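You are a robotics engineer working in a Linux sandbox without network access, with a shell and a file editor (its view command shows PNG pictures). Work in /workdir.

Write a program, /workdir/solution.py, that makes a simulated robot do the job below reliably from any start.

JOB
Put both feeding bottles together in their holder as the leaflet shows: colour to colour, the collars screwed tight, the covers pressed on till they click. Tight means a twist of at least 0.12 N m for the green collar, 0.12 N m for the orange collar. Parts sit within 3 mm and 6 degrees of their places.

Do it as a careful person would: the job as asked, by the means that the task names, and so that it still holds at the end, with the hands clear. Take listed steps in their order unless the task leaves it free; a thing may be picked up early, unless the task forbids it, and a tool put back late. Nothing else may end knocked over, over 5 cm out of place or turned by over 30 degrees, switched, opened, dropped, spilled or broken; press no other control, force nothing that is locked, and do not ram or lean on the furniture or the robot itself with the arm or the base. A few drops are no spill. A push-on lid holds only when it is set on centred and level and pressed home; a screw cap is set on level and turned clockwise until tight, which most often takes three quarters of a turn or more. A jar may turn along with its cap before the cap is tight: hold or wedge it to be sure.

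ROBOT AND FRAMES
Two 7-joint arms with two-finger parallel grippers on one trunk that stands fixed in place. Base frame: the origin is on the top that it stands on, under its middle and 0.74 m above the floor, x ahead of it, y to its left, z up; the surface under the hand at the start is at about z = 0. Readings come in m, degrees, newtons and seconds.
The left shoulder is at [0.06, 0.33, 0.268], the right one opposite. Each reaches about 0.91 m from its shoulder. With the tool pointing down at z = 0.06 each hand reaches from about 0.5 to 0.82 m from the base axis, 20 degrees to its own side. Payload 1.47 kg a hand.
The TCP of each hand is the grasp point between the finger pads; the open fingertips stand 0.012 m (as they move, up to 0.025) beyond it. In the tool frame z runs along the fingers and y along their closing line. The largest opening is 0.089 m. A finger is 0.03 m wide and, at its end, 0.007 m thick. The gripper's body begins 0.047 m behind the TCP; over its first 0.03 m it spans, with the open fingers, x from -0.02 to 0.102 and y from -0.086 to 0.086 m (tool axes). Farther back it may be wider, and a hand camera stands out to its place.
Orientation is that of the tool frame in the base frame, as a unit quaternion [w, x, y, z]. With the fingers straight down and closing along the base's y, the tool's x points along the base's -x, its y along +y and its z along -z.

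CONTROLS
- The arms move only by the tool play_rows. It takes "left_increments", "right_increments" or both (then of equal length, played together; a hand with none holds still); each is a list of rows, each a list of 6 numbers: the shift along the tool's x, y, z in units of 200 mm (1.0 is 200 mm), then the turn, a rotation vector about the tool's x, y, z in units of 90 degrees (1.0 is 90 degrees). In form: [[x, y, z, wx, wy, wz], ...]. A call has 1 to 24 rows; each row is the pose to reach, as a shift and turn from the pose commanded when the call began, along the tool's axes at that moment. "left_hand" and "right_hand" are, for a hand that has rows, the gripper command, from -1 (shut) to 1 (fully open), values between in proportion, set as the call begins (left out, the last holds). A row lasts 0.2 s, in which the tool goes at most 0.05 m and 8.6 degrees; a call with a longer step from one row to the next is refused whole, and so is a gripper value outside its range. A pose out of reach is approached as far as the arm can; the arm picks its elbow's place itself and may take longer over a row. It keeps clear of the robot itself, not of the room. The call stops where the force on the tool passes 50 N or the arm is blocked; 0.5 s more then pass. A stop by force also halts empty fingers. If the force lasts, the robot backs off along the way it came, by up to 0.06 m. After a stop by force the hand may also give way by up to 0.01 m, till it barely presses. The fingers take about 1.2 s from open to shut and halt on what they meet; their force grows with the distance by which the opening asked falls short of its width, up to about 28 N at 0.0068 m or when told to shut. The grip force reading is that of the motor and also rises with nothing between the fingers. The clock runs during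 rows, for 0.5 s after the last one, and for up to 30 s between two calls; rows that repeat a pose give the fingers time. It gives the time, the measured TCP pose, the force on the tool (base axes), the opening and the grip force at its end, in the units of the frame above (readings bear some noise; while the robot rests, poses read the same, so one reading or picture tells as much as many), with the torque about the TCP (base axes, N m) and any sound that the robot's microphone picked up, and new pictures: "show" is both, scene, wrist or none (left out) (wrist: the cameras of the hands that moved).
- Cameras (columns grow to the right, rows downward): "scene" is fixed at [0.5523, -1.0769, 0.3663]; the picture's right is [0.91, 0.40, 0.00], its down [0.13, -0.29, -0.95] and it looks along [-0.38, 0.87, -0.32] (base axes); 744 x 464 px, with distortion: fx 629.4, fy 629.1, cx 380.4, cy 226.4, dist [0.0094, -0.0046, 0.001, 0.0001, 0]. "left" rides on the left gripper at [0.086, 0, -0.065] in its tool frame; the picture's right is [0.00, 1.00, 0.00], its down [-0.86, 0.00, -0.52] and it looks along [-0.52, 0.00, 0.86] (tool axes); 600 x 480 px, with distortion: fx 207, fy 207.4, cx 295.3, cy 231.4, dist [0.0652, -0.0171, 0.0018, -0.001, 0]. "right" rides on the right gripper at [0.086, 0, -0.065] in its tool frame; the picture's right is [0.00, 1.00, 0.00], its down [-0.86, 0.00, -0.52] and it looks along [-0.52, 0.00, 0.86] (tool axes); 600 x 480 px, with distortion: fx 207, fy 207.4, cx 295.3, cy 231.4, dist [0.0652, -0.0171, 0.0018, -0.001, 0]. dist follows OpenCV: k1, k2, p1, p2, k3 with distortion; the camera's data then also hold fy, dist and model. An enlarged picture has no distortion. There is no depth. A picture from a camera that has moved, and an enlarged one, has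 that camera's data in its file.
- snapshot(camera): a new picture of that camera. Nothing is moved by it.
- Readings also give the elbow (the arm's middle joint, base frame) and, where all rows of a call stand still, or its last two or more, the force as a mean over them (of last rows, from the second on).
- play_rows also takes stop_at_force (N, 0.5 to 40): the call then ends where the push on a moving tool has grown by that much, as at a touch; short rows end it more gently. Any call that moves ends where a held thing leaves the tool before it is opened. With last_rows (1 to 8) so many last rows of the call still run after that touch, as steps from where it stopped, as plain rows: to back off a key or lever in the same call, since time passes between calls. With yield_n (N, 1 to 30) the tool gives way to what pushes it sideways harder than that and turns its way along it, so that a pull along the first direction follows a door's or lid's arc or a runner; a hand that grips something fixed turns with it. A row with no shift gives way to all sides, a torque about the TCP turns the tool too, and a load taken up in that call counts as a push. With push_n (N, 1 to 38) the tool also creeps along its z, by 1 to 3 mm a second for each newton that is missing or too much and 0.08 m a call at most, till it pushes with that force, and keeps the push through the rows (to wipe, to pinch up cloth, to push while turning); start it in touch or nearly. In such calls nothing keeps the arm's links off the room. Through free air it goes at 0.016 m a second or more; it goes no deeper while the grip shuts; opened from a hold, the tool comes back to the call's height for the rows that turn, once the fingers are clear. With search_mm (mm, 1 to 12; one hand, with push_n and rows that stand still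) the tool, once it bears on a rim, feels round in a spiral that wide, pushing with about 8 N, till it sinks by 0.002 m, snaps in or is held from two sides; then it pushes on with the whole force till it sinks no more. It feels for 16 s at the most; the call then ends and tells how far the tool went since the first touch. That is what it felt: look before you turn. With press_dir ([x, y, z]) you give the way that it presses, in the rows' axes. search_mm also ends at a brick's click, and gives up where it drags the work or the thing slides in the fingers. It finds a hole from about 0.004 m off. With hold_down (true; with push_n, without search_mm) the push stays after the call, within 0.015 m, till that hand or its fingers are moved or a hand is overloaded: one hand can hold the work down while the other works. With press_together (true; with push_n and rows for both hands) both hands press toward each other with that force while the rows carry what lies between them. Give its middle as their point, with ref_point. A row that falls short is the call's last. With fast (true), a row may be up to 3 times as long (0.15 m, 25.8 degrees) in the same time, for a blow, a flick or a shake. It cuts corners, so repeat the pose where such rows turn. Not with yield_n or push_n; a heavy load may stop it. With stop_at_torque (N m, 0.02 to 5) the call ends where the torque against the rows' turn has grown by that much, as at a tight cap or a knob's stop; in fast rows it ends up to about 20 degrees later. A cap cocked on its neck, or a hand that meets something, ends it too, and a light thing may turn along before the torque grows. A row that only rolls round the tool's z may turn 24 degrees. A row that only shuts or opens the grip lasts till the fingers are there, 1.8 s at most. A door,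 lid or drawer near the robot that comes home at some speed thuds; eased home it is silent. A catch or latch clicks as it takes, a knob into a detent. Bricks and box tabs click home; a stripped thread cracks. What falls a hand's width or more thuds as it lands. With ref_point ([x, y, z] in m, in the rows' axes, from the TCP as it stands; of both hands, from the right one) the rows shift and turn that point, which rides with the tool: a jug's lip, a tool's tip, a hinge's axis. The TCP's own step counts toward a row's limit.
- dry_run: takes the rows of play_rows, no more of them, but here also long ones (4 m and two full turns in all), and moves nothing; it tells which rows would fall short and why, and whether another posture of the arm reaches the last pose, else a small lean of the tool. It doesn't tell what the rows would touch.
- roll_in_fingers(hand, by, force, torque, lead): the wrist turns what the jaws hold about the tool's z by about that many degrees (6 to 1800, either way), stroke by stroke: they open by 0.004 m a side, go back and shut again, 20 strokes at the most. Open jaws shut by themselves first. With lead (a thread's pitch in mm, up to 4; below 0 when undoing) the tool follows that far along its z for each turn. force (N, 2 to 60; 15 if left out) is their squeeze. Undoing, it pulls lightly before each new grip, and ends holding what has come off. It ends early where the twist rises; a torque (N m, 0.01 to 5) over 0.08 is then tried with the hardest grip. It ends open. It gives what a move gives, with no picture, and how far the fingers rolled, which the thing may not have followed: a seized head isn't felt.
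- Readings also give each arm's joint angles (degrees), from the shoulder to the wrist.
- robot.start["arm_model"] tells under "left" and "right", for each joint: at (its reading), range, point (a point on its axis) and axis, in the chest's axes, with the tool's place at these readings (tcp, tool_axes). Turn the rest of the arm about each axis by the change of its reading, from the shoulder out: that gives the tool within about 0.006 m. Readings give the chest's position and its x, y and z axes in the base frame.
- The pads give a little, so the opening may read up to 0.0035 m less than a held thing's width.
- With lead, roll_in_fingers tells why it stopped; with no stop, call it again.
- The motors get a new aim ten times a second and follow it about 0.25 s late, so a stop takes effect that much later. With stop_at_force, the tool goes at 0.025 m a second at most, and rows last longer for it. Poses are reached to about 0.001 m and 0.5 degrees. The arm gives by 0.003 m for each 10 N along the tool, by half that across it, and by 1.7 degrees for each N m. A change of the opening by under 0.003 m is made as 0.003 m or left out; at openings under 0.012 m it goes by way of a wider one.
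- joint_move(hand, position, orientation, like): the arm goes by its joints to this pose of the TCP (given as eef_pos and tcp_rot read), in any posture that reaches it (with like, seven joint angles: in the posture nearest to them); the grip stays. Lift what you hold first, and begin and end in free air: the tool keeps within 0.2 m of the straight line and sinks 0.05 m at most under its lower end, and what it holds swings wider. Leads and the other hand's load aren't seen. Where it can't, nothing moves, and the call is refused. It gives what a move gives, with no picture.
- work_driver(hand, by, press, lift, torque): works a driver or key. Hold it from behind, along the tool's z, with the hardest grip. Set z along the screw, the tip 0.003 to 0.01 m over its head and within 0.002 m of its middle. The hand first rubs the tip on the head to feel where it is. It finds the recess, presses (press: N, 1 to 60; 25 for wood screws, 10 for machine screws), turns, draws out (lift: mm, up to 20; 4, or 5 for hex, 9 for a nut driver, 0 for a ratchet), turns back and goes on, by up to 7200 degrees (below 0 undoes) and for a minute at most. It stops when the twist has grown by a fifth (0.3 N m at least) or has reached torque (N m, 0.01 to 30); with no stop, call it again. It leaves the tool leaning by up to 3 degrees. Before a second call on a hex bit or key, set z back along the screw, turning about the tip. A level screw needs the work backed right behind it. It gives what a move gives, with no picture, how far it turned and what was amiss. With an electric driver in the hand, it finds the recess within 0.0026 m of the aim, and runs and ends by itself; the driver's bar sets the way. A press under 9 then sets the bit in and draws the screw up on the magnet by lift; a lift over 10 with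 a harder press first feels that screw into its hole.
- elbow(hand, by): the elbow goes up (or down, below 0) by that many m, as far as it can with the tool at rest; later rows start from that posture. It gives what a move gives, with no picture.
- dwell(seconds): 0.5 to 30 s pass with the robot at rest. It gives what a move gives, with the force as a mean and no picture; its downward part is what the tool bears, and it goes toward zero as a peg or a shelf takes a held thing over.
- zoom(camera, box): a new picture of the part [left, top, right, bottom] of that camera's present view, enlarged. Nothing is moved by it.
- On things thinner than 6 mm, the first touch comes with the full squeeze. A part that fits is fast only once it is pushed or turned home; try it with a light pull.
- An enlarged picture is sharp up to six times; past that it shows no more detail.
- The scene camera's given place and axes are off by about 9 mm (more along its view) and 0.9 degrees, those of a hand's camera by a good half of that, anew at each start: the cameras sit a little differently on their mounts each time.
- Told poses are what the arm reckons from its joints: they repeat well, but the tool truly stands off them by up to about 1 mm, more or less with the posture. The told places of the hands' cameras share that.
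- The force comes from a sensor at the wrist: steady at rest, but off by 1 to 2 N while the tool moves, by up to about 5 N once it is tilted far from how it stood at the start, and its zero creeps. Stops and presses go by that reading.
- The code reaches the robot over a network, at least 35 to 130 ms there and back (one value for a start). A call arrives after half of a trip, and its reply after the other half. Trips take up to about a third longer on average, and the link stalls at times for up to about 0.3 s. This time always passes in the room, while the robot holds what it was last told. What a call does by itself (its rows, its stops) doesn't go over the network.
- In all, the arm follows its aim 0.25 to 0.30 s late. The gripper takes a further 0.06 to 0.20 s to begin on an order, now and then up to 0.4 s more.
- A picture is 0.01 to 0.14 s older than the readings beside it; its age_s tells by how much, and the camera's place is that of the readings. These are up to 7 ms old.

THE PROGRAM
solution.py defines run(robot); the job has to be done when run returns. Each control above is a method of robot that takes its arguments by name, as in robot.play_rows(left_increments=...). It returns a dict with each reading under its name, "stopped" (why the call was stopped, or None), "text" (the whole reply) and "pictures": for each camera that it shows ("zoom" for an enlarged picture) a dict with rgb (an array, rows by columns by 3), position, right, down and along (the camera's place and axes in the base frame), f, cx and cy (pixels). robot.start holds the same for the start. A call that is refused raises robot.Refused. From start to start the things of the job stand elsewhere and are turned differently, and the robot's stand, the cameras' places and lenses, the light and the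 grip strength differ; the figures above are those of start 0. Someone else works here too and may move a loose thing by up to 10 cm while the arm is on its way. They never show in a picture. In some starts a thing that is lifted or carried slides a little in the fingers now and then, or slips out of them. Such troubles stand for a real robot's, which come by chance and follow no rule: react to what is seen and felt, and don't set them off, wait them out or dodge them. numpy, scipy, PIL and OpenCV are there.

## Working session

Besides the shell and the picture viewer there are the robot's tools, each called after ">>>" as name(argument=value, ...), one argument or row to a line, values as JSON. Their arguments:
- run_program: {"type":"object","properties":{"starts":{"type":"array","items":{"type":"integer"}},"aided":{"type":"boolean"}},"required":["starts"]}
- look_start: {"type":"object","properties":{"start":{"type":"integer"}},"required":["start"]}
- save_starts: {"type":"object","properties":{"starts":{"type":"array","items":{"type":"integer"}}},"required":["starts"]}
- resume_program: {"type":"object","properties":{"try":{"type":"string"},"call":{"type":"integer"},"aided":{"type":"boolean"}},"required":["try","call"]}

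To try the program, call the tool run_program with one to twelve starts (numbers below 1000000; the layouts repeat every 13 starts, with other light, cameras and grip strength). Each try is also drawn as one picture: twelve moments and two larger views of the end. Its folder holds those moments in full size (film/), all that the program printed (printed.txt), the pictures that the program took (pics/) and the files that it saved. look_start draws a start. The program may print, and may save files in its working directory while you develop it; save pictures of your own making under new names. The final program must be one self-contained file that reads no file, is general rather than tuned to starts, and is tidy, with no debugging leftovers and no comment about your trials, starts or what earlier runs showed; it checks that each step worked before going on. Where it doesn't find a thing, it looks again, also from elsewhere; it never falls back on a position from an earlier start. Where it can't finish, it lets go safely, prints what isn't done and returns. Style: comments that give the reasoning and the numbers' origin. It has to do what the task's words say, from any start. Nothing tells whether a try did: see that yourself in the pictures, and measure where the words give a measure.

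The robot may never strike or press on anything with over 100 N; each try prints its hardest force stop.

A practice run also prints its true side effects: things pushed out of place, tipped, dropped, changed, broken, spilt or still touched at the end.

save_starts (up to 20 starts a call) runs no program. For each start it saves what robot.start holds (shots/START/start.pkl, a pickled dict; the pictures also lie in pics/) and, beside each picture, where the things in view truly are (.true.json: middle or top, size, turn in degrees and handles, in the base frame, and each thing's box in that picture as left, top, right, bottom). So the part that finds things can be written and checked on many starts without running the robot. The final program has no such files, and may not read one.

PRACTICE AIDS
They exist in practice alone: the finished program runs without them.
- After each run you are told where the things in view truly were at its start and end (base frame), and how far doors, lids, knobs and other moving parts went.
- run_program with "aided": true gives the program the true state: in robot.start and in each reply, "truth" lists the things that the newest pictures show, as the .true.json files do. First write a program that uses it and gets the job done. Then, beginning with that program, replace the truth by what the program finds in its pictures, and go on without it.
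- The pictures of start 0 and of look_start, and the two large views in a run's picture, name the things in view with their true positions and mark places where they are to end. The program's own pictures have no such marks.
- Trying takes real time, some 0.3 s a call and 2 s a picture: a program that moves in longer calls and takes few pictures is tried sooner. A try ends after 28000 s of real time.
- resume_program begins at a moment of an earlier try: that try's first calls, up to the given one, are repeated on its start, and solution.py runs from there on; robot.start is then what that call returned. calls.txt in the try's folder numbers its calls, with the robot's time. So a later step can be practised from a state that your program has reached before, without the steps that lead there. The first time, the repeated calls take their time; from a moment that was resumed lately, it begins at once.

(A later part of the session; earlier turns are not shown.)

```bash
cd /workdir && sed -n 481,960p solution.py
```

```text
        return cv2.filter2D(sample(colour_map, pixels) * seen, -1, ring / ring.sum()).clip(0, 1)

    def likeness(self, marks, foot):
        """For each cell, how much a part with these marks seems to stand there."""
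        scores = []
        for index, colours in enumerate(self.colours):
            score = 1.0
            for colour, height, inner, outer, enough in marks:
                share = self.share(index, colours[colour], height + foot / MM, inner, outer)
                score = score * (np.minimum(share / enough, 1) if enough else 1 - share)
            scores.append(score)
        # The two best views count: in the others the part may be hidden.
        return np.sort(scores, axis=0)[-2:].mean(0)

    def nearest_views(self, point):
        near = sorted(self.views, key=lambda view: apart(view.camera[:3, 3], point))
        return [view for view in near if view.sees(point[None])[0]][:2]

    def candidates(self, solid, marks, foot, allowed, count=4):
        """The likeliest places of a part as (merit, position), checked against its outline."""
        score = self.likeness(marks, foot) * allowed
        found = []
        for _ in range(count):
            cell = np.unravel_index(score.argmax(), score.shape)
            if score[cell] < 0.12:
                break
            near = self.nearest_views(at_height(GRID[cell], foot + solid.height))
            position, edges = fit_standing(near, solid, at_height(GRID[cell], foot), 0.008, self.hidden)
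            found.append((score[cell] * max(edges, 0), position))
            score = score * (np.linalg.norm(GRID - GRID[cell], axis=-1) > 0.03)
        return sorted(found, key=lambda item: -item[0])

    def table_top(self):
        """The cells that lie well inside the table's edges."""
        cells = np.argwhere(self.likeness([("table", 0, 0, 16, 1)], 0) > 0.9)
        top = cv2.fillConvexPoly(np.zeros(GRID.shape[:2], np.uint8), cv2.convexHull(cells[:, ::-1].astype(np.int32)), 1)
        return np.pad(top[1:-1, 1:-1], 1) > 0

    def patches(self, maps, allowed, count=4):
        """Points over the allowed cells where two views agree on a patch; `maps` tell which pixels count."""
        heights, scores = range(10, 170, 10), []
        for height in heights:
            shares = [self.share(index, colour_map, height, 0, 14) for index, colour_map in enumerate(maps)]
            # Low places come first: that is where things come to rest.
            scores.append(np.sqrt(np.sort(shares, axis=0)[-2:].prod(0)) * (1 - height / 600))
        scores, found = np.array(scores) * allowed, []
        while len(found) < count and scores.max() > 0.08:
            level, *cell = np.unravel_index(scores.argmax(), scores.shape)
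            found.append(at_height(GRID[tuple(cell)], heights[level] * MM))
            scores *= np.linalg.norm(GRID - GRID[tuple(cell)], axis=-1) > 0.035
        return found

    def greenness(self, position):
        """How much more green than orange shows on the two bands of a bottle that stands there."""
        bands = position + np.array([0.026 * heading(a) + z * UP for a in range(0, 360, 15) for z in (0.012, 0.0775)])
        return sum(sample(colours["green"] - colours["orange"], view.project(bands)[None])[0][view.sees(bands)].sum()
                   for view, colours in zip(self.views, self.colours))

    def leaflet(self):
        """The middle of the leaflet's lower edge, with y pointing away behind it: white meets the table there."""
        layers = [self.layer(index, 4) for index in range(len(self.views))]
        white = sum(sample(colours["white"], pixels) * seen for colours, (pixels, seen) in zip(self.colours, layers))
        white = white / np.maximum(sum(seen for _, seen in layers), 1)
        line = np.arange(-64, 65) * CELL
        best = -1, None
        for angle in np.arange(-120, 30, 1.5):
            along = np.abs(line[:, None] * heading(angle)[0] + line * heading(angle)[1]) - LEAFLET_WIDTH / 2
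            behind = line[:, None] * heading(angle + 90)[0] + line * heading(angle + 90)[1]
            strip = ramp(np.abs(behind), 0, CELL) * ramp(np.abs(behind), 0.018, 0.014) * (along < 0.04)
            kernel = strip * np.where((behind > 0) & (along < 0), 1, -1)
            score = cv2.filter2D(white, -1, (kernel / strip.sum()).astype(np.float32))
            cell = np.unravel_index(score.argmax(), score.shape)
            if score[cell] > best[0]:
                best = score[cell], pose_of(at_height(GRID[cell], 0), turn(angle * UP))
        return best[1]


def leaflet_hides(leaflet, eye, points):
    slope = np.degrees(np.arctan2(LEAFLET_HEIGHT, LEAFLET_DEPTH))
    to_board = np.linalg.inv(leaflet @ pose_of(np.zeros(3), turn([slope, 0, 0])))
    return ray_hits_box(apply(to_board, eye), apply(to_board, points), [-LEAFLET_WIDTH / 2, 0.005, -0.01],
                        [LEAFLET_WIDTH / 2, np.hypot(LEAFLET_HEIGHT, LEAFLET_DEPTH), 0])


def calibrate(views, solid, position):
    """How the camera truly sits, from pictures of one part taken all round it, and each one's edge score then."""
    poses = [pose_of(fit_standing([view], solid, position, 0.022)[0]) for view in views]
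    found = np.zeros(8)
    for _ in range(2):
        poses = [fit_edges([view], solid, pose, [0.01, 0.01, 0.01, 0, 0, 0]) for view, pose in zip(views, poses)]
        matches = [match_edges(view, solid, pose, 0.8 * MM) for view, pose in zip(views, poses)]

        def misfit(guess):
            # The data sheet's tolerances (5 mm, half a degree) hold what the pictures leave open.
            place, parts = position + at_height(guess[6:] * MM, 0), [guess[:3] / 20, guess[3:6] / 2]
            for view, (points, pixels, normals, weights) in zip(views, matches):
                view.error = pose_of(guess[:3] * MM, turn(guess[3:6]))
                off = ((view.project(place + points) - pixels) * normals).sum(1)
                parts.append(weights * off / view.pixels_per_metre(place) / (5 * MM))
            return np.concatenate(parts)

        found = least_squares(misfit, found, loss="soft_l1", f_scale=0.1).x
        misfit(found)
        poses = [pose_of(position + at_height(found[6:] * MM, 0))] * len(views)
    return views[0].error, [edge_score([view], solid, poses[0])[0] for view in views]


# ---------------------------------------------------------------- the arm

OPEN = 0.089
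SHOULDER = BASE + 0.268 * UP
DOWN = np.diag([1.0, -1.0, -1.0])       # fingers down, the camera's side toward x


class Trouble(Exception):
    """A step did not work out; it may be tried again."""


class Dropped(Trouble):
    """The part is no longer in the hand."""


def hand_at(position, yaw, hold):
    """The tool's pose when a frame in which it has the pose `hold` stands upright at that position."""
    return pose_of(position, turn(yaw * UP)) @ hold


def raised(pose, by):
    return pose_of(by * UP) @ pose


def at_least(pose, height):
    return raised(pose, max(height - pose[2, 3], 0))


def difference(a, b):
    """The shift and the rotation vector (degrees) from pose a to pose b, along a's axes."""
    step = np.linalg.inv(a) @ b
    return step[:3, 3], Rotation.from_matrix(step[:3, :3]).as_rotvec(degrees=True)


def in_steps(start, poses, length, swing):
    """The straight way through the poses, cut into steps of at most that length and swing."""
    steps = []
    for pose in poses:
        shift, rotation = difference(start, pose)
        count = int(max(np.linalg.norm(shift) / length, np.linalg.norm(rotation) / swing)) + 1
        steps += [start @ pose_of(shift * i / count, turn(rotation * i / count)) for i in range(1, count + 1)]
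        start = pose
    return steps


def arc(start, goal):
    """Poses on a way round the arm's foot, the wrist turning the way that keeps its last joint in range."""
    def polar(pose):
        out, yaw = pose[:3, 3] - BASE, bearing(pose[:3, 0])
        values = [np.hypot(out[0], out[1]), wrap(bearing(out) - 45) + 45, out[2], wrap(yaw - bearing(out))]
        return np.r_[values, Rotation.from_matrix(turn(-yaw * UP) @ pose[:3, :3] @ DOWN).as_rotvec(degrees=True)]

    a, b, mast = polar(start), polar(goal), bearing(MAST - BASE)
    swing = abs(b[1] - a[1]) + abs(b[3] - a[3])
    poses = []
    for share in np.linspace(0, 1, min(int(swing / 15) + 2, 14))[1:]:
        radius, side, z, twist, *lean = a + share * (b - a)
        # Nearer than 0.2 m to its foot the arm cannot turn the hand freely, so the way bulges outward.
        radius += max(0.2 - radius, 0) * min(3 * share, 3 - 3 * share, 1) * min(swing / 60, 1)
        # Farther out than that, the camera would not get past the mast.
        if share < 1 and min(a[1], b[1]) < mast < max(a[1], b[1]):
            radius = min(radius, 0.2 + 0.006 * max(abs(side - mast) - 15, 0))
        pose = pose_of(BASE + radius * heading(side) + z * UP, turn((side + twist) * UP) @ turn(lean) @ DOWN)
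        while share < 1 and elbow_room(pose) < 0.025:
            pose = pose_of(0.005 * heading(side)) @ pose
        poses.append(pose)
    return poses


class Arm:
    """The right arm, which does all the work, and its camera."""

    def __init__(self, robot):
        self.robot, self.state = robot, robot.start
        self.lens = robot.start["pictures"]["right"]
        self.camera_error = np.eye(4)
        self.clicks = 0         # how many the microphone has picked up

    def call(self, control, **arguments):
        try:
            reply = getattr(self.robot, control)(**arguments)
        except self.robot.Refused as refusal:
            raise Trouble(f"{control} was refused: {refusal}") from None
        if "right_eef_pos" in reply:
            self.state = reply
        self.clicks += any(word in str(reply.get("heard")) for word in ("snap", "click"))
        if "left the tool" in (reply.get("stopped") or ""):
            raise Dropped("the part slipped out of the fingers")
        return reply

    def pose(self, hand="right"):
        w, x, y, z = self.state[hand + "_tcp_rot"]
        return pose_of(self.state[hand + "_eef_pos"], Rotation.from_quat([x, y, z, w]).as_matrix())

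    @property
    def opening(self):
        return self.state["right_width"]

    def rows(self, poses, hand="right"):
        steps = (difference(self.pose(hand), pose) for pose in poses)
        return [np.r_[shift / 0.2, rotation / 90].tolist() for shift, rotation in steps]

    def reaches(self, poses):
        # A dry run takes 24 rows; the first ones, high up in the air, are thinned out if need be.
        while len(poses) > 24:
            poses = poses[1:8:2] + poses[8:]
        try:
            return "fall short" not in self.call("dry_run", right_increments=self.rows(poses))["text"]
        except Trouble:
            return False

    def play(self, poses, length=0.045, swing=8.0, **options):
        """Moves through the poses until something stops the arm; returns the last reply."""
        steps = in_steps(self.pose(), poses, length, swing)
        if options.get("fast"):
            steps.append(steps[-1])
        while True:
            reply = self.call("play_rows", right_increments=self.rows(steps[:22]), **options)
            steps = steps[22:]
            if reply["stopped"] or not steps:
                return reply
            steps = in_steps(self.pose(), steps[:1], length, swing) + steps[1:]

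    def move(self, poses, opening=None, **options):
        """A move through free air, which has to arrive."""
        if opening is not None:
            options["right_hand"] = 2 * opening / OPEN - 1
        if options.get("fast"):
            options.update(length=0.07, swing=16.0)
        reply = self.play(poses, **options)
        shift, rotation = difference(self.pose(), poses[-1])
        if reply["stopped"] or np.linalg.norm(shift) > 0.008 or np.linalg.norm(rotation) > 3:
            raise Trouble(f"the arm did not arrive ({reply['stopped'] or 'out of reach'})")

    def lift(self, by):
        self.play([raised(self.pose(), by)], length=0.025)

    def push_down(self, force, poses=None, **options):
        """Presses straight down with that force, standing still or moving through the poses."""
        rows = [[0] * 6] * 12 if poses is None else self.rows(poses)
        return self.call("play_rows", right_increments=rows, push_n=force, press_dir=(-self.pose()[2, :3]).tolist(),
                         **options)

    def grip(self, opening):
        """Gives the order until the fingers are there or have closed on something: now and then they begin late."""
        for _ in range(4):
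            try:
                self.call("play_rows", right_increments=[[0] * 6], right_hand=2 * opening / OPEN - 1)
            except Dropped:
                continue    # a soft part that gives way under the pads stops the call just like one that slips out
            if abs(self.opening - opening) < 0.004 or self.holds() and self.opening > opening:
                return

    def holds(self):
        """Whether something is between the pads. At rest the motor is idle, unless they are shut on each other."""
        return self.state["right_grip_force"] > 1 and self.opening > 0.003

    def look(self):
        return View(self.call("snapshot", camera="right")["pictures"]["right"], self.camera_error, self.opening)

    def look_closely(self, point, size):
        """An enlarged picture that shows a ball of that diameter round the point."""
        camera = self.pose() @ MOUNT
        wide = View(dict(self.lens, position=camera[:3, 3], right=camera[:3, 0], down=camera[:3, 1],
                         along=camera[:3, 2]), self.camera_error, self.opening)
        whole = np.array(wide.rgb.shape[1::-1])
        half = whole / 2 * np.clip(size * wide.pixels_per_metre(point) / whole[1], 1 / 6, 1)
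        middle = np.clip(wide.project(point), half, whole - half)
        reply = self.call("zoom", camera="right", box=[int(v) for v in np.r_[middle - half, middle + half]])
        return View(reply["pictures"]["zoom"], self.camera_error, self.opening)


def hand_points(opening):
    """Points on the hand's skin in the tool frame, from the data sheet and from side views of it."""
    pad, tip = opening / 2, fingertip(opening)
    finger = [(pad, tip), (pad + 0.007, tip), (pad + 0.011, tip - 0.015), (pad + 0.015, tip - 0.03),
              (pad + 0.024, tip - 0.045), (pad + 0.042, tip - 0.06), (pad + 0.042, tip - 0.085)]
    points = [(x, side * y, z) for y, z in finger for x in (-0.015, 0, 0.015) for side in (-1, 1)]
    slices = [(-0.022, 0.022, 0.05, -0.047), (-0.032, 0.032, 0.052, -0.08),         # body
              (-0.04, 0.04, 0.052, -0.12), (-0.045, 0.045, 0.045, -0.17), (-0.06, 0.06, 0.06, -0.23),
              (0.07, 0.09, 0.018, -0.047), (0.065, 0.102, 0.018, -0.058),           # camera and its stick
              (0.04, 0.102, 0.018, -0.082),
              (-0.065, -0.035, 0.02, -0.07), (-0.065, -0.035, 0.02, -0.12)]         # box at the back
    for back, front, half, z in slices:
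        points += product(np.linspace(back, front, 4), np.linspace(-half, half, int(half / 0.008) + 1), [z])
    return np.array(points)


def wrist_centre(pose):
    """Where the fifth and sixth joints meet: 0.247 m behind the TCP and 76 mm off its axis, toward the arm's foot."""
    along, middle = pose[:3, 2], apply(pose, -0.247 * UP)
    inward = unit(at_height(BASE - middle, 0))
    return middle + 0.076 * unit(inward - (inward @ along) * along)


def elbow_room(pose):
    """How far the wrist is from the 0.134 m off the shoulder at which the elbow is at its end."""
    return np.linalg.norm(wrist_centre(pose) - SHOULDER) - 0.134


def is_cramped(pose):
    """Nearer in than this, the arm swings its elbow aside and moves are apt to stick."""
    return elbow_room(pose) < 0.009


def is_stretched(pose):
    """Upper arm and forearm are 0.649 m long together."""
    return np.linalg.norm(wrist_centre(pose) - SHOULDER) > 0.64


# ---------------------------------------------------------------- the things and the room they take

class Kind:
    """What all parts of one kind share. Lengths are given in mm; heights on the part count from its foot."""

    def __init__(self, name, solid, marks, colour=None, paint=(), anchors=(), waists=(), lying=90, topples=0,
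                 foot=0, seat=0, tips=0, width=0, squash=1):
        self.name, self.solid = name, solid
        self.marks = marks                          # for a bottle's colour, how it looks from above
        self.colour = colour                        # its own colour, where that is not the bottle's
        self.paint = solid.surface(paint)           # points that have that colour
        self.anchors = np.array(anchors) * MM       # heights round which it gathers
        self.waists = np.array(waists) * MM         # (height, radius) where it is taken if it has fallen, best first
        self.lying = lying                          # its tilt when it lies on its side
        self.topples = topples                      # a tilt from which it surely falls back on its foot
        self.foot = foot * MM                       # height of its foot where it waits
        self.seat = seat * MM                       # height of its foot once it is set on
        self.tips = tips * MM                       # how far down the fingertips go on it
        self.width = width * MM                     # how wide it is between the pads there
        self.squash = squash                        # the share of its width that a soft part keeps in the grip

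    def hold(self, lean):
        """The tool's pose in the part's frame. When it leans, the fingertips' low corner keeps their height."""
        sine = np.sin(np.radians(lean))
        tips = pose_of([-0.018 * sine, 0, self.tips + 0.015 * abs(sine)], turn([0, lean, 0]) @ DOWN)
        return tips @ pose_of([0, 0, -fingertip(self.width * self.squash)])


def side_hold(height, radius, lean):
    """The tool's pose in the frame of a part that it takes across a waist, at any angle to its axis."""
    beyond = 0.012 if radius > 0.025 else 0.007
    return pose_of(height * UP, turn([0, lean, 0]) @ DOWN) @ pose_of((beyond - fingertip(2 * radius)) * UP)


# Seats add up from the socket's floor at 8 mm. `topples` is about half the angle at which a part balances.
SOCKETS = Kind("socket", SOCKET, lambda colour: SOCKET_MARKS)
BOTTLES = Kind("bottle", BOTTLE, lambda colour: BOTTLE_MARKS, paint=(11, 14, 77, 79), anchors=(12, 45, 78),
               waists=((60, 26.1), (30, 26.1), (105, 18)), topples=6, seat=8, tips=56, width=52.2)
VENTS = Kind("vent tube", VENT, lambda colour: VENT_MARKS, "blue", paint=(40, 70, 76, 84, 90, 96), anchors=(86,),
             waists=((89.5, 17.5), (42, 4), (20, 4)), lying=81, foot=8, seat=32, tips=78, width=35)
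TEATS = Kind("teat", TEAT, lambda colour: TEAT_MARKS, "orange", paint=(2, 6, 12, 18, 24, 36), anchors=(12,),
             waists=((2, 17.5), (38, 6.2)), lying=109, topples=32, seat=123, tips=4.2, width=26.5, squash=0.7)
COLLARS = Kind("collar", COLLAR, collar_marks, paint=(4, 9, 14, 19), anchors=(11,),
               waists=((8, 23.3),), topples=36, seat=115, tips=3, width=46.6)
COVERS = Kind("cover", COVER, cover_marks, paint=(6, 16, 26, 36, 43), anchors=(21,),
              waists=((7, 24.6),), lying=97, topples=26, seat=128, tips=3, width=49.4, squash=0.86)
STEPS = (BOTTLES, VENTS, TEATS, COLLARS, COVERS)
COLOURS = ("green", "orange")
RIM, COLLAR_TIGHT, COVER_HOME = 0.120, 0.110, 0.126
THREAD_PITCH, THREAD_TURNS = 0.003, 540


class Part:
    """What is known of one part, and how far the work on it has got."""

    def __init__(self, kind, colour):
        self.kind, self.colour, self.solid = kind, colour, kind.solid
        self.pose = None                # None while its place is unknown or it is in the hand
        self.placed = kind is SOCKETS
        self.astray = False             # it may have fallen, so it need not be standing
        self.left_at = None             # where the hand let go of it, until it has been seen there
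        self.doubted = False            # it is set on, but has yet to be seen sitting right
        self.misses = 0                 # how often in a row the hand has failed to take it where it fell
        self.turned = 0                 # how far a collar has been screwed on
        self.clicked = False            # a cover has been heard to snap on
        self.fastened = False

    def __str__(self):
        if self.kind in (SOCKETS, VENTS, TEATS):
            return f"{self.kind.name} of the {self.colour} bottle"
        return f"{self.colour} {self.kind.name}"

    @property
    def position(self):
        return self.pose[:3, 3]

    @property
    def done(self):
        return self.fastened if self.kind in (COLLARS, COVERS) else self.placed

    @property
    def hue(self):
        return self.kind.colour or self.colour

    @property
    def visible_solid(self):
        """Socket and bottle hide the lower end of what stands in them."""
        covered = {BOTTLES: 30, VENTS: 87}
        return self.solid.upper(covered[self.kind]) if self.placed and self.kind in covered else self.solid

    def posts(self):
        """Upright cylinders (x, y, radius, top) that together contain the part."""
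        if tilt_of(self.pose) < 5:
            # None is so thin that it could slip between the points that stand for the hand.
            return [(*self.position[:2], max(r, 0.01), self.position[2] + z) for r, z in self.solid.profile[1:]]
        heights = np.linspace(0, self.solid.height, int(self.solid.height / 0.008))
        radii = self.solid.radius_at(heights) + 0.002
        return [(x, y, r, z + r) for (x, y, z), r in zip(apply(self.pose, heights[:, None] * UP), radii)]


class Pile:
    """Parts one on another, in a frame on the table under them; stands in for a Solid."""

    def __init__(self, parts):
        self.layers = [(part.visible_solid, part.position[2] * UP) for part in parts]

    def edges(self, eye):
        found = []
        for index, (solid, foot) in enumerate(self.layers):
            points, directions = solid.edges(eye - foot)
            points, free = points + foot, np.ones(len(points), bool)
            for upper, its_foot in self.layers[index + 1:]:
                free &= ~upper.hides(eye - its_foot, points - its_foot)
            found.append((points[free], directions[free]))
        return tuple(map(np.concatenate, zip(*found)))


class Room:
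    """Where everything stands, as far as it is known."""

    def __init__(self):
        self.parts = {(kind, colour): Part(kind, colour) for kind in (SOCKETS, *STEPS) for colour in COLOURS}
        self.leaflet = None
        self.pegs = []          # of the drying stand

    def standing(self, but=()):
        return [part for part in self.parts.values() if part.pose is not None and part not in but]

    def stack(self, colour):
        """The socket of that colour's bottle and what is on it, from the bottom up."""
        return [part for part in self.parts.values() if part.colour == colour and part.placed]

    def move_stack(self, colour, position):
        for part in self.stack(colour):
            part.pose = pose_of(at_height(position, 0 if part.pose is None else part.position[2]))

    def clearance(self, points, but=()):
        """How near the points come to any thing (a lower bound)."""
        posts = [post for part in self.standing(but) for post in part.posts()] + [(*BASE[:2], 0.05, 0.2)]
        posts += [(*peg[:2], radius, top) for peg in self.pegs for radius, top in ((0.008, 0.044), (0.036, 0.008))]
        sockets = [part.position for part in self.standing(but) if part.kind is SOCKETS]
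        if len(sockets) == 2:
            posts += [(*place[:2], 0.046, 0.008) for place in np.linspace(*sockets, 5)]
        posts, points = np.array(posts), points.reshape(-1, 3)
        off = np.hypot(points[:, :1] - posts[:, 0], points[:, 1:2] - posts[:, 1]) - posts[:, 2]
        nearest = np.maximum(off, points[:, 2:] - posts[:, 3]).min()
        if self.leaflet is not None:
            # The leaflet's place is known to about 8 mm across its edge and 20 mm along it.
            x, y, z = apply(np.linalg.inv(self.leaflet), points).T
            before = (LEAFLET_DEPTH * z - LEAFLET_HEIGHT * y) / np.hypot(LEAFLET_DEPTH, LEAFLET_HEIGHT)
            sides = [np.abs(x) - LEAFLET_WIDTH / 2 - 0.02, before - 0.006, y - LEAFLET_DEPTH - 0.02, z - LEAFLET_HEIGHT]
            nearest = min(nearest, np.max(sides, axis=0).min())
        return nearest

    def hides(self, eye, points, but=()):
        hidden = leaflet_hides(self.leaflet, eye, points)
        middle = points.mean(0) if len(points) else eye
        for part in self.standing(but):
            # Only a part near the line of sight is worth the test.
            if np.linalg.norm(np.cross(part.position - eye, unit(middle - eye))) < 0.09 + part.solid.height:
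                to_part = np.linalg.inv(part.pose)
                hidden |= part.solid.hides(apply(to_part, eye), apply(to_part, points))
        return hidden
```

```bash
cd /workdir && sed -n 961,1440p solution.py
```

```text
# ---------------------------------------------------------------- getting about and looking

HOVER = 0.15                            # TCP height at which the fingertips pass over a standing bottle
LEANS = (0, 5, 10, 15, 20, 26, 32)      # close to its own foot the arm reaches only with the hand leaning outward
# Where the camera looks the table over from: distance and direction from the arm's foot, and height.
# A round ends out in front, from where the arm gets everywhere.
LOOKOUTS = ((0.38, -25, 0.30), (0.28, 55, 0.30), (0.22, 90, 0.24), (0.20, 130, 0.22), (0.30, 15, 0.30))
# The camera faces back toward the fingers; with them 30 degrees ahead it also sees the table's outer parts.
FAR_LOOKOUTS = ((0.42, 85, 0.34), (0.48, 60, 0.36), (0.52, 30, 0.36),
                (0.48, -50, 0.32), (0.52, -25, 0.32), (0.52, 0, 0.34))
SEEN = 0.3                              # edge score that shows a part to be there: it earns about 0.6, clutter 0.15


def lookout(radius, side, z, lean=0):
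    return hand_at(BASE + radius * heading(side) + z * UP, side, pose_of(np.zeros(3), turn([0, lean, 0]) @ DOWN))


class Scout:
    """Takes the hand about without touching anything, and keeps track of where things are."""

    def __init__(self, robot):
        self.arm, self.room = Arm(robot), Room()
        self.survey = None      # the latest wide pictures
        self.holder_seen = False    # whether they showed the holder
        self.held = None        # the part in the hand
        self.hold = None        # the tool's pose in that part's frame
        self.snags = []         # the tool's poses where steps went wrong; the next try goes another way if it can

    def swept(self, poses, opening, load=None):
        """Points of hand and wrist at these poses, and of a load given by its points in the tool frame."""
        points = hand_points(opening) if load is None else np.r_[hand_points(opening), load]
        wrist = 0.055 * np.r_[np.eye(3), -np.eye(3)]
        return np.array([np.r_[apply(pose, points), wrist_centre(pose) + wrist] for pose in poses])

    def route(self, goal):
        """The lowest way to the goal that passes well over everything, or None."""
        start = self.arm.pose()
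        load = apply(np.linalg.inv(self.hold), self.held.solid.skin) if self.held else None
        for z in np.arange(max(min(start[2, 3], goal[2, 3]), HOVER), 0.5, 0.025):
            up, over = at_least(start, z), at_least(goal, z)
            across = arc(up, over)
            points = self.swept([up] + in_steps(up, across, 0.015, 8), self.arm.opening, load)
            # Even where nothing is known to stand, someone may have put a bottle by now.
            lowest = BOTTLE.height + 0.008 if self.held and apart(start[:3, 3], goal[:3, 3]) > 0.03 else 0.02
            if self.room.clearance(points) > 0.015 and points[..., 2].min() > lowest:
                return [up] * bool(z > start[2, 3]) + across + [goal] * bool(z > goal[2, 3])
        return None

    def travel(self, goal, opening=None):
        way = self.route(goal)
        if way is None:
            raise Trouble("no free way for the arm")
        if self.held:
            # A part is drawn out of where it stands gently, and is well clear before the way bends.
            way = in_steps(self.arm.pose(), way[:1], 0.025, 8) + way
        self.arm.move(way, opening, fast=self.held is None)

    def cost_of(self, pose, rise, opening, sight, but, margin=0.005):
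        """How awkward it is to come straight down to this pose and see that point from it; None if too tight."""
        poses = [raised(pose, z) for z in np.linspace(0, rise, int(rise / 0.015) + 2)]
        twist = wrap(bearing(pose[:3, 0]) - bearing(pose[:3, 3] - BASE))
        points = self.swept(poses, opening)
        if abs(twist) > 160 or points[..., 2].min() < 0.0015 or is_stretched(poses[-1]):
            return None
        free = self.room.clearance(points, but)
        if free < margin:
            return None
        ring = np.array([sight + 0.02 * heading(a) for a in range(0, 360, 45)])
        blind = np.mean([self.room.hides((p @ MOUNT)[:3, 3], ring, but) for p in (poses[0], poses[-1])])
        swing = abs(wrap(bearing(pose[:3, 0]) - bearing(self.arm.pose()[:3, 0])))
        cramped = ramp(min(map(elbow_room, poses)), 0.06, 0)
        snags = sum(apart(snag[:3, 3], pose[:3, 3]) < 0.02 and np.linalg.norm(difference(snag, pose)[1]) < 20
                    for snag in self.snags)
        twisted = abs(twist) / 100 + 3 * ramp(abs(twist), 120, 160)     # the last joint ends at 175 degrees
        return twisted + swing / 400 + 4 * ramp(free, 0.02, 0) + 4 * blind + 4 * cramped + 3 * snags

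    def can_reach(self, pose, rise):
        way = self.route(raised(pose, rise))
        # A little more reach toward the arm's foot is asked for, to leave room for corrections.
        nearer = pose_of(0.005 * unit(at_height(BASE - pose[:3, 3], 0))) @ pose
        return way is not None and self.arm.reaches(way + [pose, nearer])

    def choose_yaw(self, position, hold, rise, opening, but, margin=0.005, cramped=False):
        """The best way to turn the hand for working straight down onto a place, or None."""
        side, options = bearing(position - BASE), []
        for yaw in side + np.arange(-150, 151, 15):
            pose = hand_at(position, yaw, hold)
            if cramped or not is_cramped(pose):
                cost = self.cost_of(pose, rise, opening, position + 0.02 * UP, but, margin)
                options += [(cost, yaw)] * (cost is not None)
        # Reach is best with the camera's side outward, so the least twisted of all is always among those tried.
        options = sorted(options)[:5] + sorted(sorted(options)[5:], key=lambda option: abs(option[1] - side))[:2]
        return next((yaw for _, yaw in options if self.can_reach(hand_at(position, yaw, hold), rise)), None)

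    def go_home(self):
        """Up, and by the joints into the plain elbow-up posture from which everything is reached best."""
        # Right beside its foot the arm cannot rise straight, and first backs out along the fingers.
        starts = [self.arm.pose() @ pose_of(-back * UP) for back in (0, 0.04, 0.08)]
        start = next((pose for pose in starts if pose[2, 3] > 0.18 or self.arm.reaches([pose, at_least(pose, 0.18)])),
                     starts[0])
        self.arm.play([start, at_least(start, 0.34)])
        home = lookout(0.36, -25, 0.36)
        x, y, z, w = Rotation.from_matrix(home[:3, :3]).as_quat()
        self.arm.call("joint_move", hand="right", position=home[:3, 3].tolist(), orientation=[w, x, y, z],
                      like=[-25, -20, 0, 120, 0, 80, 0])

    def raise_elbow(self):
        """Near its foot the arm swings the elbow aside and leaves it there; upright it is at about 0.56 m."""
        if self.arm.state["right_elbow"][2] < 0.5:
            self.arm.call("elbow", hand="right", by=0.2)

    def park_left_arm(self):
        """Up over the leaflet and off to its own side."""
        start = self.arm.pose("left")
        way = [raised(start, 0.42 - start[2, 3]), pose_of([0.36, 0.36, 0.42], start[:3, :3])]
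        self.arm.call("play_rows", left_increments=self.arm.rows(in_steps(start, way, 0.048, 8)[:24], "left"))

    # ------------------------------------------------------------ the whole table

    def views_from(self, lookouts):
        views = []
        for pose in lookouts:
            try:
                self.travel(pose, None if self.held else OPEN)
            except Dropped:
                raise
            except Trouble:
                pass    # a picture from wherever the hand got to serves too
            views.append(self.past_load(self.arm.look()))
        return views

    def look_round(self, aside=0):
        """Wide pictures from all the lookouts; `aside` shifts them, for a second opinion."""
        self.go_home()
        self.find_all(self.views_from(lookout(r + aside / 400, side - aside, z) for r, side, z in LOOKOUTS))

    def find_all(self, views):
        """Confirms each thing where it was, and searches the table for those that are not there."""
        room, table = self.room, table_colour(views)
        room.leaflet = Survey(views, table).leaflet()
        self.survey = survey = Survey(views, table, lambda eye, points: leaflet_hides(room.leaflet, eye, points))
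        allowed = near_the_arm()

        def claim(position, radius):
            allowed[np.linalg.norm(GRID - position[:2], axis=-1) < radius + 0.012] = False

        def search(part, foot, within=True):
            found = survey.candidates(part.visible_solid, part.kind.marks(part.colour), foot, allowed & within, 5)
            return [item for item in found if item[0] > 0.08]

        def still_there(part):
            near = survey.nearest_views(part.position + part.solid.height * UP)
            hidden = self.hider(room.stack(part.colour) if part.placed else [part])
            return fit_standing(near, part.visible_solid, part.position, 0.004, hidden)[1] > SEEN

        def places_of(stack):
            # A stack is confirmed by its socket or bottle, and found anew by what is on top of it.
            socket, top = stack[0], stack[-1]
            if socket.pose is None:
                return search(top, 0)
            if any(map(still_there, stack[:2])):
                return [(1, socket.position)]
            # Someone may shift the holder by 0.1 m and turn it, but it does not get farther.
            return search(top, top.position[2], np.linalg.norm(GRID - socket.position[:2], axis=-1) < 0.15)

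        stacks = [room.stack(colour) for colour in COLOURS]
        green, orange = map(places_of, stacks)
        # Green is on the left for one who faces the leaflet.
        pairs = [(a[0] + b[0], a[1], b[1]) for a in green for b in orange
                 if abs(apart(a[1], b[1]) - SOCKET_PITCH) < 0.012
                 and (len(stacks[0]) > 1 or (b[1] - a[1]) @ room.leaflet[:3, 0] > 0)]
        for colour, position in zip(COLOURS, max(pairs, key=lambda pair: pair[0])[1:] if pairs else ()):
            room.move_stack(colour, position)
        self.holder_seen = bool(pairs) or any(merit == 1 for merit, _ in green + orange)
        for part in room.standing():
            if part.placed or still_there(part):
                claim(part.position, part.solid.radius)
            else:
                part.pose = None
        # The most telling looks come first, so that their places are not offered to the others.
        for kind in (COLLARS, VENTS, BOTTLES, COVERS, TEATS):
            sought = [part for part in (room.parts[kind, colour] for colour in COLOURS)
                      if part.pose is None and not (part.placed or part.astray or part is self.held)]
            for part in sought:
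                for _, position in search(part, kind.foot)[:1]:
                    part.pose = pose_of(position)
                    claim(position, part.solid.radius)
            places = [part.position for part in sought if part.pose is not None]
            if len(places) == 2 and kind in (BOTTLES, VENTS, TEATS):
                # Bottles are told apart by their bands; of two like parts each goes to the socket on its side.
                greenness = survey.greenness if kind is BOTTLES else lambda place: -place @ room.leaflet[:3, 0]
                if greenness(places[0]) < greenness(places[1]):
                    sought[0].pose, sought[1].pose = sought[1].pose, sought[0].pose
            if places and kind is VENTS:
                room.pegs = places if len(places) == 2 else room.pegs + places

    # ------------------------------------------------------------ single things

    def look_from(self, poses, point, size, but=()):
        """An enlarged picture of the point from the first of the poses that is free and has it in sight, or None."""
        ring = point + np.array([0.02 * heading(a) for a in range(0, 360, 45)])
        for pose in poses:
            column = self.swept([raised(pose, z) for z in (0, 0.03, 0.06, 0.09)], OPEN)
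            in_sight = self.room.hides((pose @ MOUNT)[:3, 3], ring, but).mean() < 0.3
            if in_sight and self.room.clearance(column, but) > 0.02:
                way = self.route(pose)
                if way is not None and self.arm.reaches(way):
                    self.arm.move(way, OPEN, fast=True)
                    return self.arm.look_closely(point, size)
        return None

    def calibrate_camera(self, collar):
        """Looks at a collar from all round and from near and far: only the camera's true place explains it all."""
        side, views = bearing(collar.position - BASE), []
        for twist, offset in ((110, (-0.05, 0.06, 0.22)), (110, (0, 0, 0.08)), (0, (-0.04, -0.06, 0.15)),
                              (0, (0, 0, 0.07)), (-110, (0, 0, 0.08)), (-110, (0.02, 0.03, 0.22))):
            poses = [raised(hand_at(collar.position, side + twist + more, pose_of(offset, DOWN)), higher)
                     for higher in (0, 0.07) for more in (0, 25, -25, 45, -45)]
            views.append(self.look_from(poses, collar.position + 0.011 * UP, 0.1, [collar]))
        views = [view for view in views if view is not None]
        error, scores = calibrate(views, COLLAR, collar.position) if len(views) >= 4 else (None, [0])
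        # From so near a collar earns 0.7. If it was moved between the pictures, some of them do not fit.
        if min(scores) < 0.55:
            raise Trouble("the camera could not be calibrated")
        self.arm.camera_error = error
        for view in self.survey.views:
            view.error = error
        for part in self.room.standing():
            part.pose = None
        self.find_all(self.survey.views)

    def hider(self, but):
        """A test for what the things in the room, but for these, hide from the camera."""
        return lambda eye, points: self.room.hides(eye, points, but)

    def past_load(self, view):
        """The view, told where the part in the hand covers it."""
        if self.held:
            view.load = self.held.solid, self.hold @ np.linalg.inv(view.tool)
        return view

    def look_at(self, part, reach):
        """An enlarged picture of an upright part, with room round it for it to be off by that reach."""
        solid = part.visible_solid
        low = max(solid.above, 0)
        size = max(2 * solid.radius, solid.height - low) + 2 * reach + 0.015
        return self.past_load(self.arm.look_closely(part.position + (low + solid.height) / 2 * UP, size))

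    def measure(self, part, reach=0.012):
        """Looks closely at a part that stands by itself, and corrects its place."""
        views = [self.look_at(part, reach)]
        position, score = fit_standing(views, part.solid, part.position, reach, self.hider([part]))
        if score < SEEN:
            raise Trouble(f"the {part} is not where it was")
        part.pose = pose_of(position)

    def check_stack(self, colour):
        """Looks closely at a stack, corrects its place and makes sure that the part on top sits right."""
        stack = self.room.stack(colour)
        top, hidden = stack[-1], self.hider(stack)
        views = [self.look_at(top, 0.012)]

        def locate(parts):
            # A bottle has play in its socket, so under one the socket does not count.
            position, score = fit_standing(views, Pile(parts[1:] or parts), at_height(top.position, 0), 0.012, hidden)
            if score > SEEN:
                self.room.move_stack(colour, position)
            return score > SEEN

        if locate(stack):
            position, score = fit_standing(views, top.visible_solid, top.position, 0.002, hidden)
            if score > SEEN and apart(position, top.position) < 0.0025:
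                top.doubted = False
                return
        in_place = len(stack) > 1 and locate(stack[:-1])
        # A part that has been seen to sit right is given up only on a second look, and none with the holder astray.
        if top.doubted and len(stack) > 1 and (in_place or self.holder_seen):
            top.left_at = apply(top.pose, top.kind.anchors[-1] * UP) if in_place else None
            top.pose, top.placed, top.fastened, top.astray = None, False, False, True
        top.doubted = True
        raise Trouble(f"the {top} does not sit right" if in_place else f"the {top} is not where it was")

    def own_colour(self, part, view, point):
        """How surely each pixel has the part's colour, and how far the pixel counts."""
        colour = colour_maps(view, self.survey.table)[part.hue]
        if part.kind is BOTTLES:
            # Its bands are thin, so they are widened by 4 mm.
            colour = cv2.dilate(colour, np.ones((2 * round(0.004 * view.pixels_per_metre(point)) + 1,) * 2, np.uint8))
        others = [apply(other.pose, other.solid.skin) for other in self.room.standing([part])
                  if other.hue == part.hue and other.kind in STEPS[1:]]
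        # A burnt-out pixel cannot speak against the colour, nor one on another such part for it.
        return colour, np.maximum(colour, view.rgb.max(-1) < 250) * ~covered(view, others)

    def recognise(self, part, views, point):
        """The pose and edge score of a part that the enlarged pictures show near that point."""
        kind, hidden = part.kind, self.hider([part] + self.room.stack(part.colour))
        maps = [self.own_colour(part, view, point) for view in views]

        def is_coloured(pose):
            points, found, free = apply(pose, kind.paint), 0, 0
            for view, (colour, unclaimed) in zip(views, maps):
                pixels = view.project(points)[None]
                counts = sample(unclaimed, pixels)[0] * view.sees(points)
                found, free = found + counts @ sample(colour, pixels)[0], free + counts.sum()
            # Gloss and the part's own far side take away about half of it.
            return found / max(free, len(points) / 3) > 0.3

        pose, score = fit_any_pose(views, kind, point, is_coloured, hidden)
        if pose is not None:
            # The point may have been well off, so the search is made once more round what was found.
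            anchors = apply(pose, kind.anchors[:, None] * UP)
            nearest = anchors[np.linalg.norm(anchors - point, axis=1).argmin()]
            if np.linalg.norm(nearest - point) > 0.009 and score < 0.6:
                pose, score = max((pose, score), fit_any_pose(views, kind, nearest, is_coloured, hidden),
                                  key=lambda fit: fit[1])
        return pose, score

    def inspect(self, part, point):
        """Finds how a part lies near that point, from two sides. Returns whether it is there."""
        side = bearing(point - BASE)
        # The camera needs no place right over the part, so the arm need be neither cramped nor stretched.
        over = BASE + np.clip(apart(point, BASE), 0.2, 0.64) * heading(side) + max(point[2] + 0.16, 0.2) * UP
        under = [other for other in self.room.standing() if apart(other.position, point) < 0.03 and other.placed]
        views = []
        for twists in ((70, 110, 40, 150, 20), (-70, -110, -40, -150, -20), (0,)):
            poses = [hand_at(over, side + twist, pose_of(up * UP, DOWN)) for up in (0, 0.08) for twist in twists]
            view = self.look_from(poses, point, 1.5 * part.solid.height + 0.06, under) if len(views) < 2 else None
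            views += [view] * (view is not None)
        pose, score = self.recognise(part, views, point) if views else (None, 0)
        if score < SEEN + 0.05:
            return False
        if tilt_of(pose) < 5:
            # Upright: on the table unless it is clearly higher.
            middle = apply(pose, part.solid.height / 2 * UP) - part.solid.height / 2 * UP
            pose = pose_of(middle if middle[2] > 0.004 else at_height(middle, 0))
        part.pose = pose
        return True

    def likely_places(self, part, allowed):
        """Where the latest wide pictures show the part's colour with the bare table behind it."""
        top = self.survey.table_top()

        def hidden(eye, points):
            # The floor is orange too, and the leaflet shows all the parts in their colours.
            ground = eye + (points - eye) * (eye[2] / np.maximum(eye[2] - points[..., 2:], 0.01))
            return leaflet_hides(self.room.leaflet, eye, ground) | ~top[cell_of(ground)]

        views = self.survey.views
        maps = [np.multiply(*self.own_colour(part, view, at_height(view.camera[:3, 3], 0))) for view in views]
        return Survey(views, self.survey.table, hidden).patches(maps, allowed)

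    def search_for(self, part):
        """Finds a part that may lie anywhere and any way round: first near by, then as far as the arm reaches."""
        # On its own stack it is hard to make out from afar, so that place is always looked at.
        seat = at_height(self.room.stack(part.colour)[0].position, part.kind.seat + part.kind.anchors[-1])
        places = [place for place in self.likely_places(part, near_the_arm()) if np.linalg.norm(place - seat) > 0.03]
        if any(self.inspect(part, place) for place in places[:1] + [seat] + places[1:]):
            return
        self.go_home()
        views = self.survey.views[:len(LOOKOUTS)] + self.views_from(lookout(*place, -30) for place in FAR_LOOKOUTS)
        self.survey = Survey(views, self.survey.table, self.survey.hidden)
        farther = near_the_arm() & (np.linalg.norm(GRID - seat[:2], axis=-1) > 0.16)
        if not any(self.inspect(part, place) for place in self.likely_places(part, farther)):
            raise Trouble(f"the {part} is nowhere to be seen")


# ---------------------------------------------------------------- picking and placing

def tipped(tilt):
    return pose_of(np.zeros(3), turn([0, tilt, 0]))


def span_of(points, tool, width, rises=(0,)):
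    """How far apart the fingers must be to clear the points, at that pose and at these heights over it."""
    x, y, z = np.concatenate([apply(np.linalg.inv(raised(tool, rise)), points) for rise in rises]).T
    return 2 * np.abs(y[(np.abs(x) < 0.017) & (z < fingertip(width))]).max(initial=0)


# The tool's pose in the room and in the part's frame, the part's width there, the opening to come with,
# and whether the part can be righted from this hold.
Grasp = namedtuple("Grasp", "cost tool hold width opening rights")


class Handler(Scout):
    """Picks parts up, sets them down and sets them in their places."""

    def __init__(self, robot):
        super().__init__(robot)
        self.outline = None     # of the held part, as it looked when it was gripped
        self.width = 0          # the opening at that time
        self.exact = False      # whether the hold is known well enough to set the part in its place

    def seat_of(self, part):
        """Where the part is to go, and how far over that it waits for a look at what is below."""
        below = [other for other in self.room.stack(part.colour) if other is not part]
        top = max(other.position[2] + other.solid.height for other in below)
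        # The camera has to see past the part in the hand.
        gap = {BOTTLES: 0.065, TEATS: 0.045}.get(part.kind, 0.03)
        return at_height(below[-1].position, part.kind.seat), top + gap - part.kind.seat

    def seat_hold(self, part, hold):
        """The hold at which the part is let go, counted from its seat."""
        if part.kind is VENTS:
            # Fingers round the flange must stop over the bottle's rim.
            lowest = part.kind.seat + apply(hold, hand_points(part.kind.width)[:12])[:, 2].min()
            return raised(hold, max(RIM + 0.002 - lowest, 0))
        # A squashed teat rests on the vent tube's 10 mm boss; let go, it springs round and slides down.
        return raised(hold, 0.008) if part.kind is TEATS else hold

    def seat_yaw(self, part, hold, cramped):
        seat, wait = self.seat_of(part)
        but = self.room.stack(part.colour)[1:] + [part]
        return self.choose_yaw(seat, self.seat_hold(part, hold), wait, part.kind.width + 0.016, but, 0.004, cramped)

    def lower(self, pose, guarded, force):
        """Down to the pose, the last stretch slowly and ending at a touch. Returns how far it stayed above."""
        height = self.arm.pose()[2, 3] - pose[2, 3]
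        if height > guarded + 0.005:
            self.arm.move([raised(pose, height - 0.005), raised(pose, guarded)], length=0.03)
        stopped = self.arm.play([pose], length=0.005, stop_at_force=force)["stopped"]
        if stopped and "force" not in stopped:
            raise Trouble(stopped)
        return self.arm.pose()[2, 3] - pose[2, 3]

    def look_in_hand(self):
        solid = self.held.solid
        middle = apply(self.arm.pose() @ np.linalg.inv(self.hold), solid.height / 2 * UP)
        return self.arm.look_closely(middle, max(2 * solid.radius, solid.height) + 0.035)

    def close_on(self, part, width):
        """Grips the part where it is that wide. Soft ones too are gripped hard: they spring back, and slip less."""
        before = self.arm.opening
        self.arm.grip(0)
        if not (self.arm.holds() and width * part.kind.squash - 0.008 < self.arm.opening < width + 0.008):
            self.arm.grip(before)
            raise Trouble(f"the fingers missed the {part}")
        self.held, self.width, part.pose = part, self.arm.opening, None

    def plan_pick(self, part):
        """How to take a standing part: (hold, rise, yaw, opening, whether that hold suits its seat too), or None."""
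        kind, second_best = part.kind, None
        for cramped, margin, slack in ((False, 0.005, 0.02), (False, 0.001, 0.01), (True, 0.001, 0.01)):
            # The part keeps its lean in the fingers, so the lean has to suit both ends of the way.
            # Leaning backward lifts the camera off the leaflet.
            for lean in LEANS + (-10, -20, -30):
                hold, opening = kind.hold(lean), 2 * part.solid.radius + slack
                rise = max(HOVER - part.position[2] - hold[2, 3], part.solid.height - kind.tips + 0.03)
                yaw = self.choose_yaw(part.position, hold, rise, opening, [part], margin, cramped)
                if yaw is not None:
                    if self.seat_yaw(part, hold, cramped) is not None:
                        return hold, rise, yaw, opening, True
                    second_best = second_best or (hold, rise, yaw, opening, False)
        return second_best

    def pick_standing(self, part, plan):
        kind = part.kind
        hold, rise, yaw, opening, self.exact = plan
        self.travel(raised(hand_at(part.position, yaw, hold), rise), opening)
        self.measure(part)
        if self.lower(hand_at(part.position, yaw, hold), part.solid.height - kind.tips + 0.01, 6) > 0.002:
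            raise Trouble(f"the fingers met something at the {part}")
        self.measure(part, 0.008)
        # Closing centres and squares the part between the pads; along them it stays where it was seen.
        standing = hand_at(part.position, yaw, np.eye(4))
        self.close_on(part, kind.width)
        self.hold = hold
        view = self.look_in_hand()
        seen = np.linalg.inv(standing) @ view.tool
        self.hold = pose_of(seen[:3, 3] * [1, 0, 1], turn([0, np.degrees(np.arcsin(-seen[2, 0])), 0]) @ DOWN)
        self.outline = Outline(view, part.solid, view.tool @ np.linalg.inv(self.hold), kind.squash)

    def check_hold(self):
        """Sees whether the part has slid or swung in the fingers since it was gripped, and takes that in."""
        view, kind = self.look_in_hand(), self.held.kind
        pose = view.tool @ np.linalg.inv(self.hold)
        slides = np.arange(-0.002, 0.016, 0.00025)
        scores = edge_score([view], self.outline, pose, -slides[:, None] * UP)
        best = (scores - 5 * np.abs(slides)).argmax()
```

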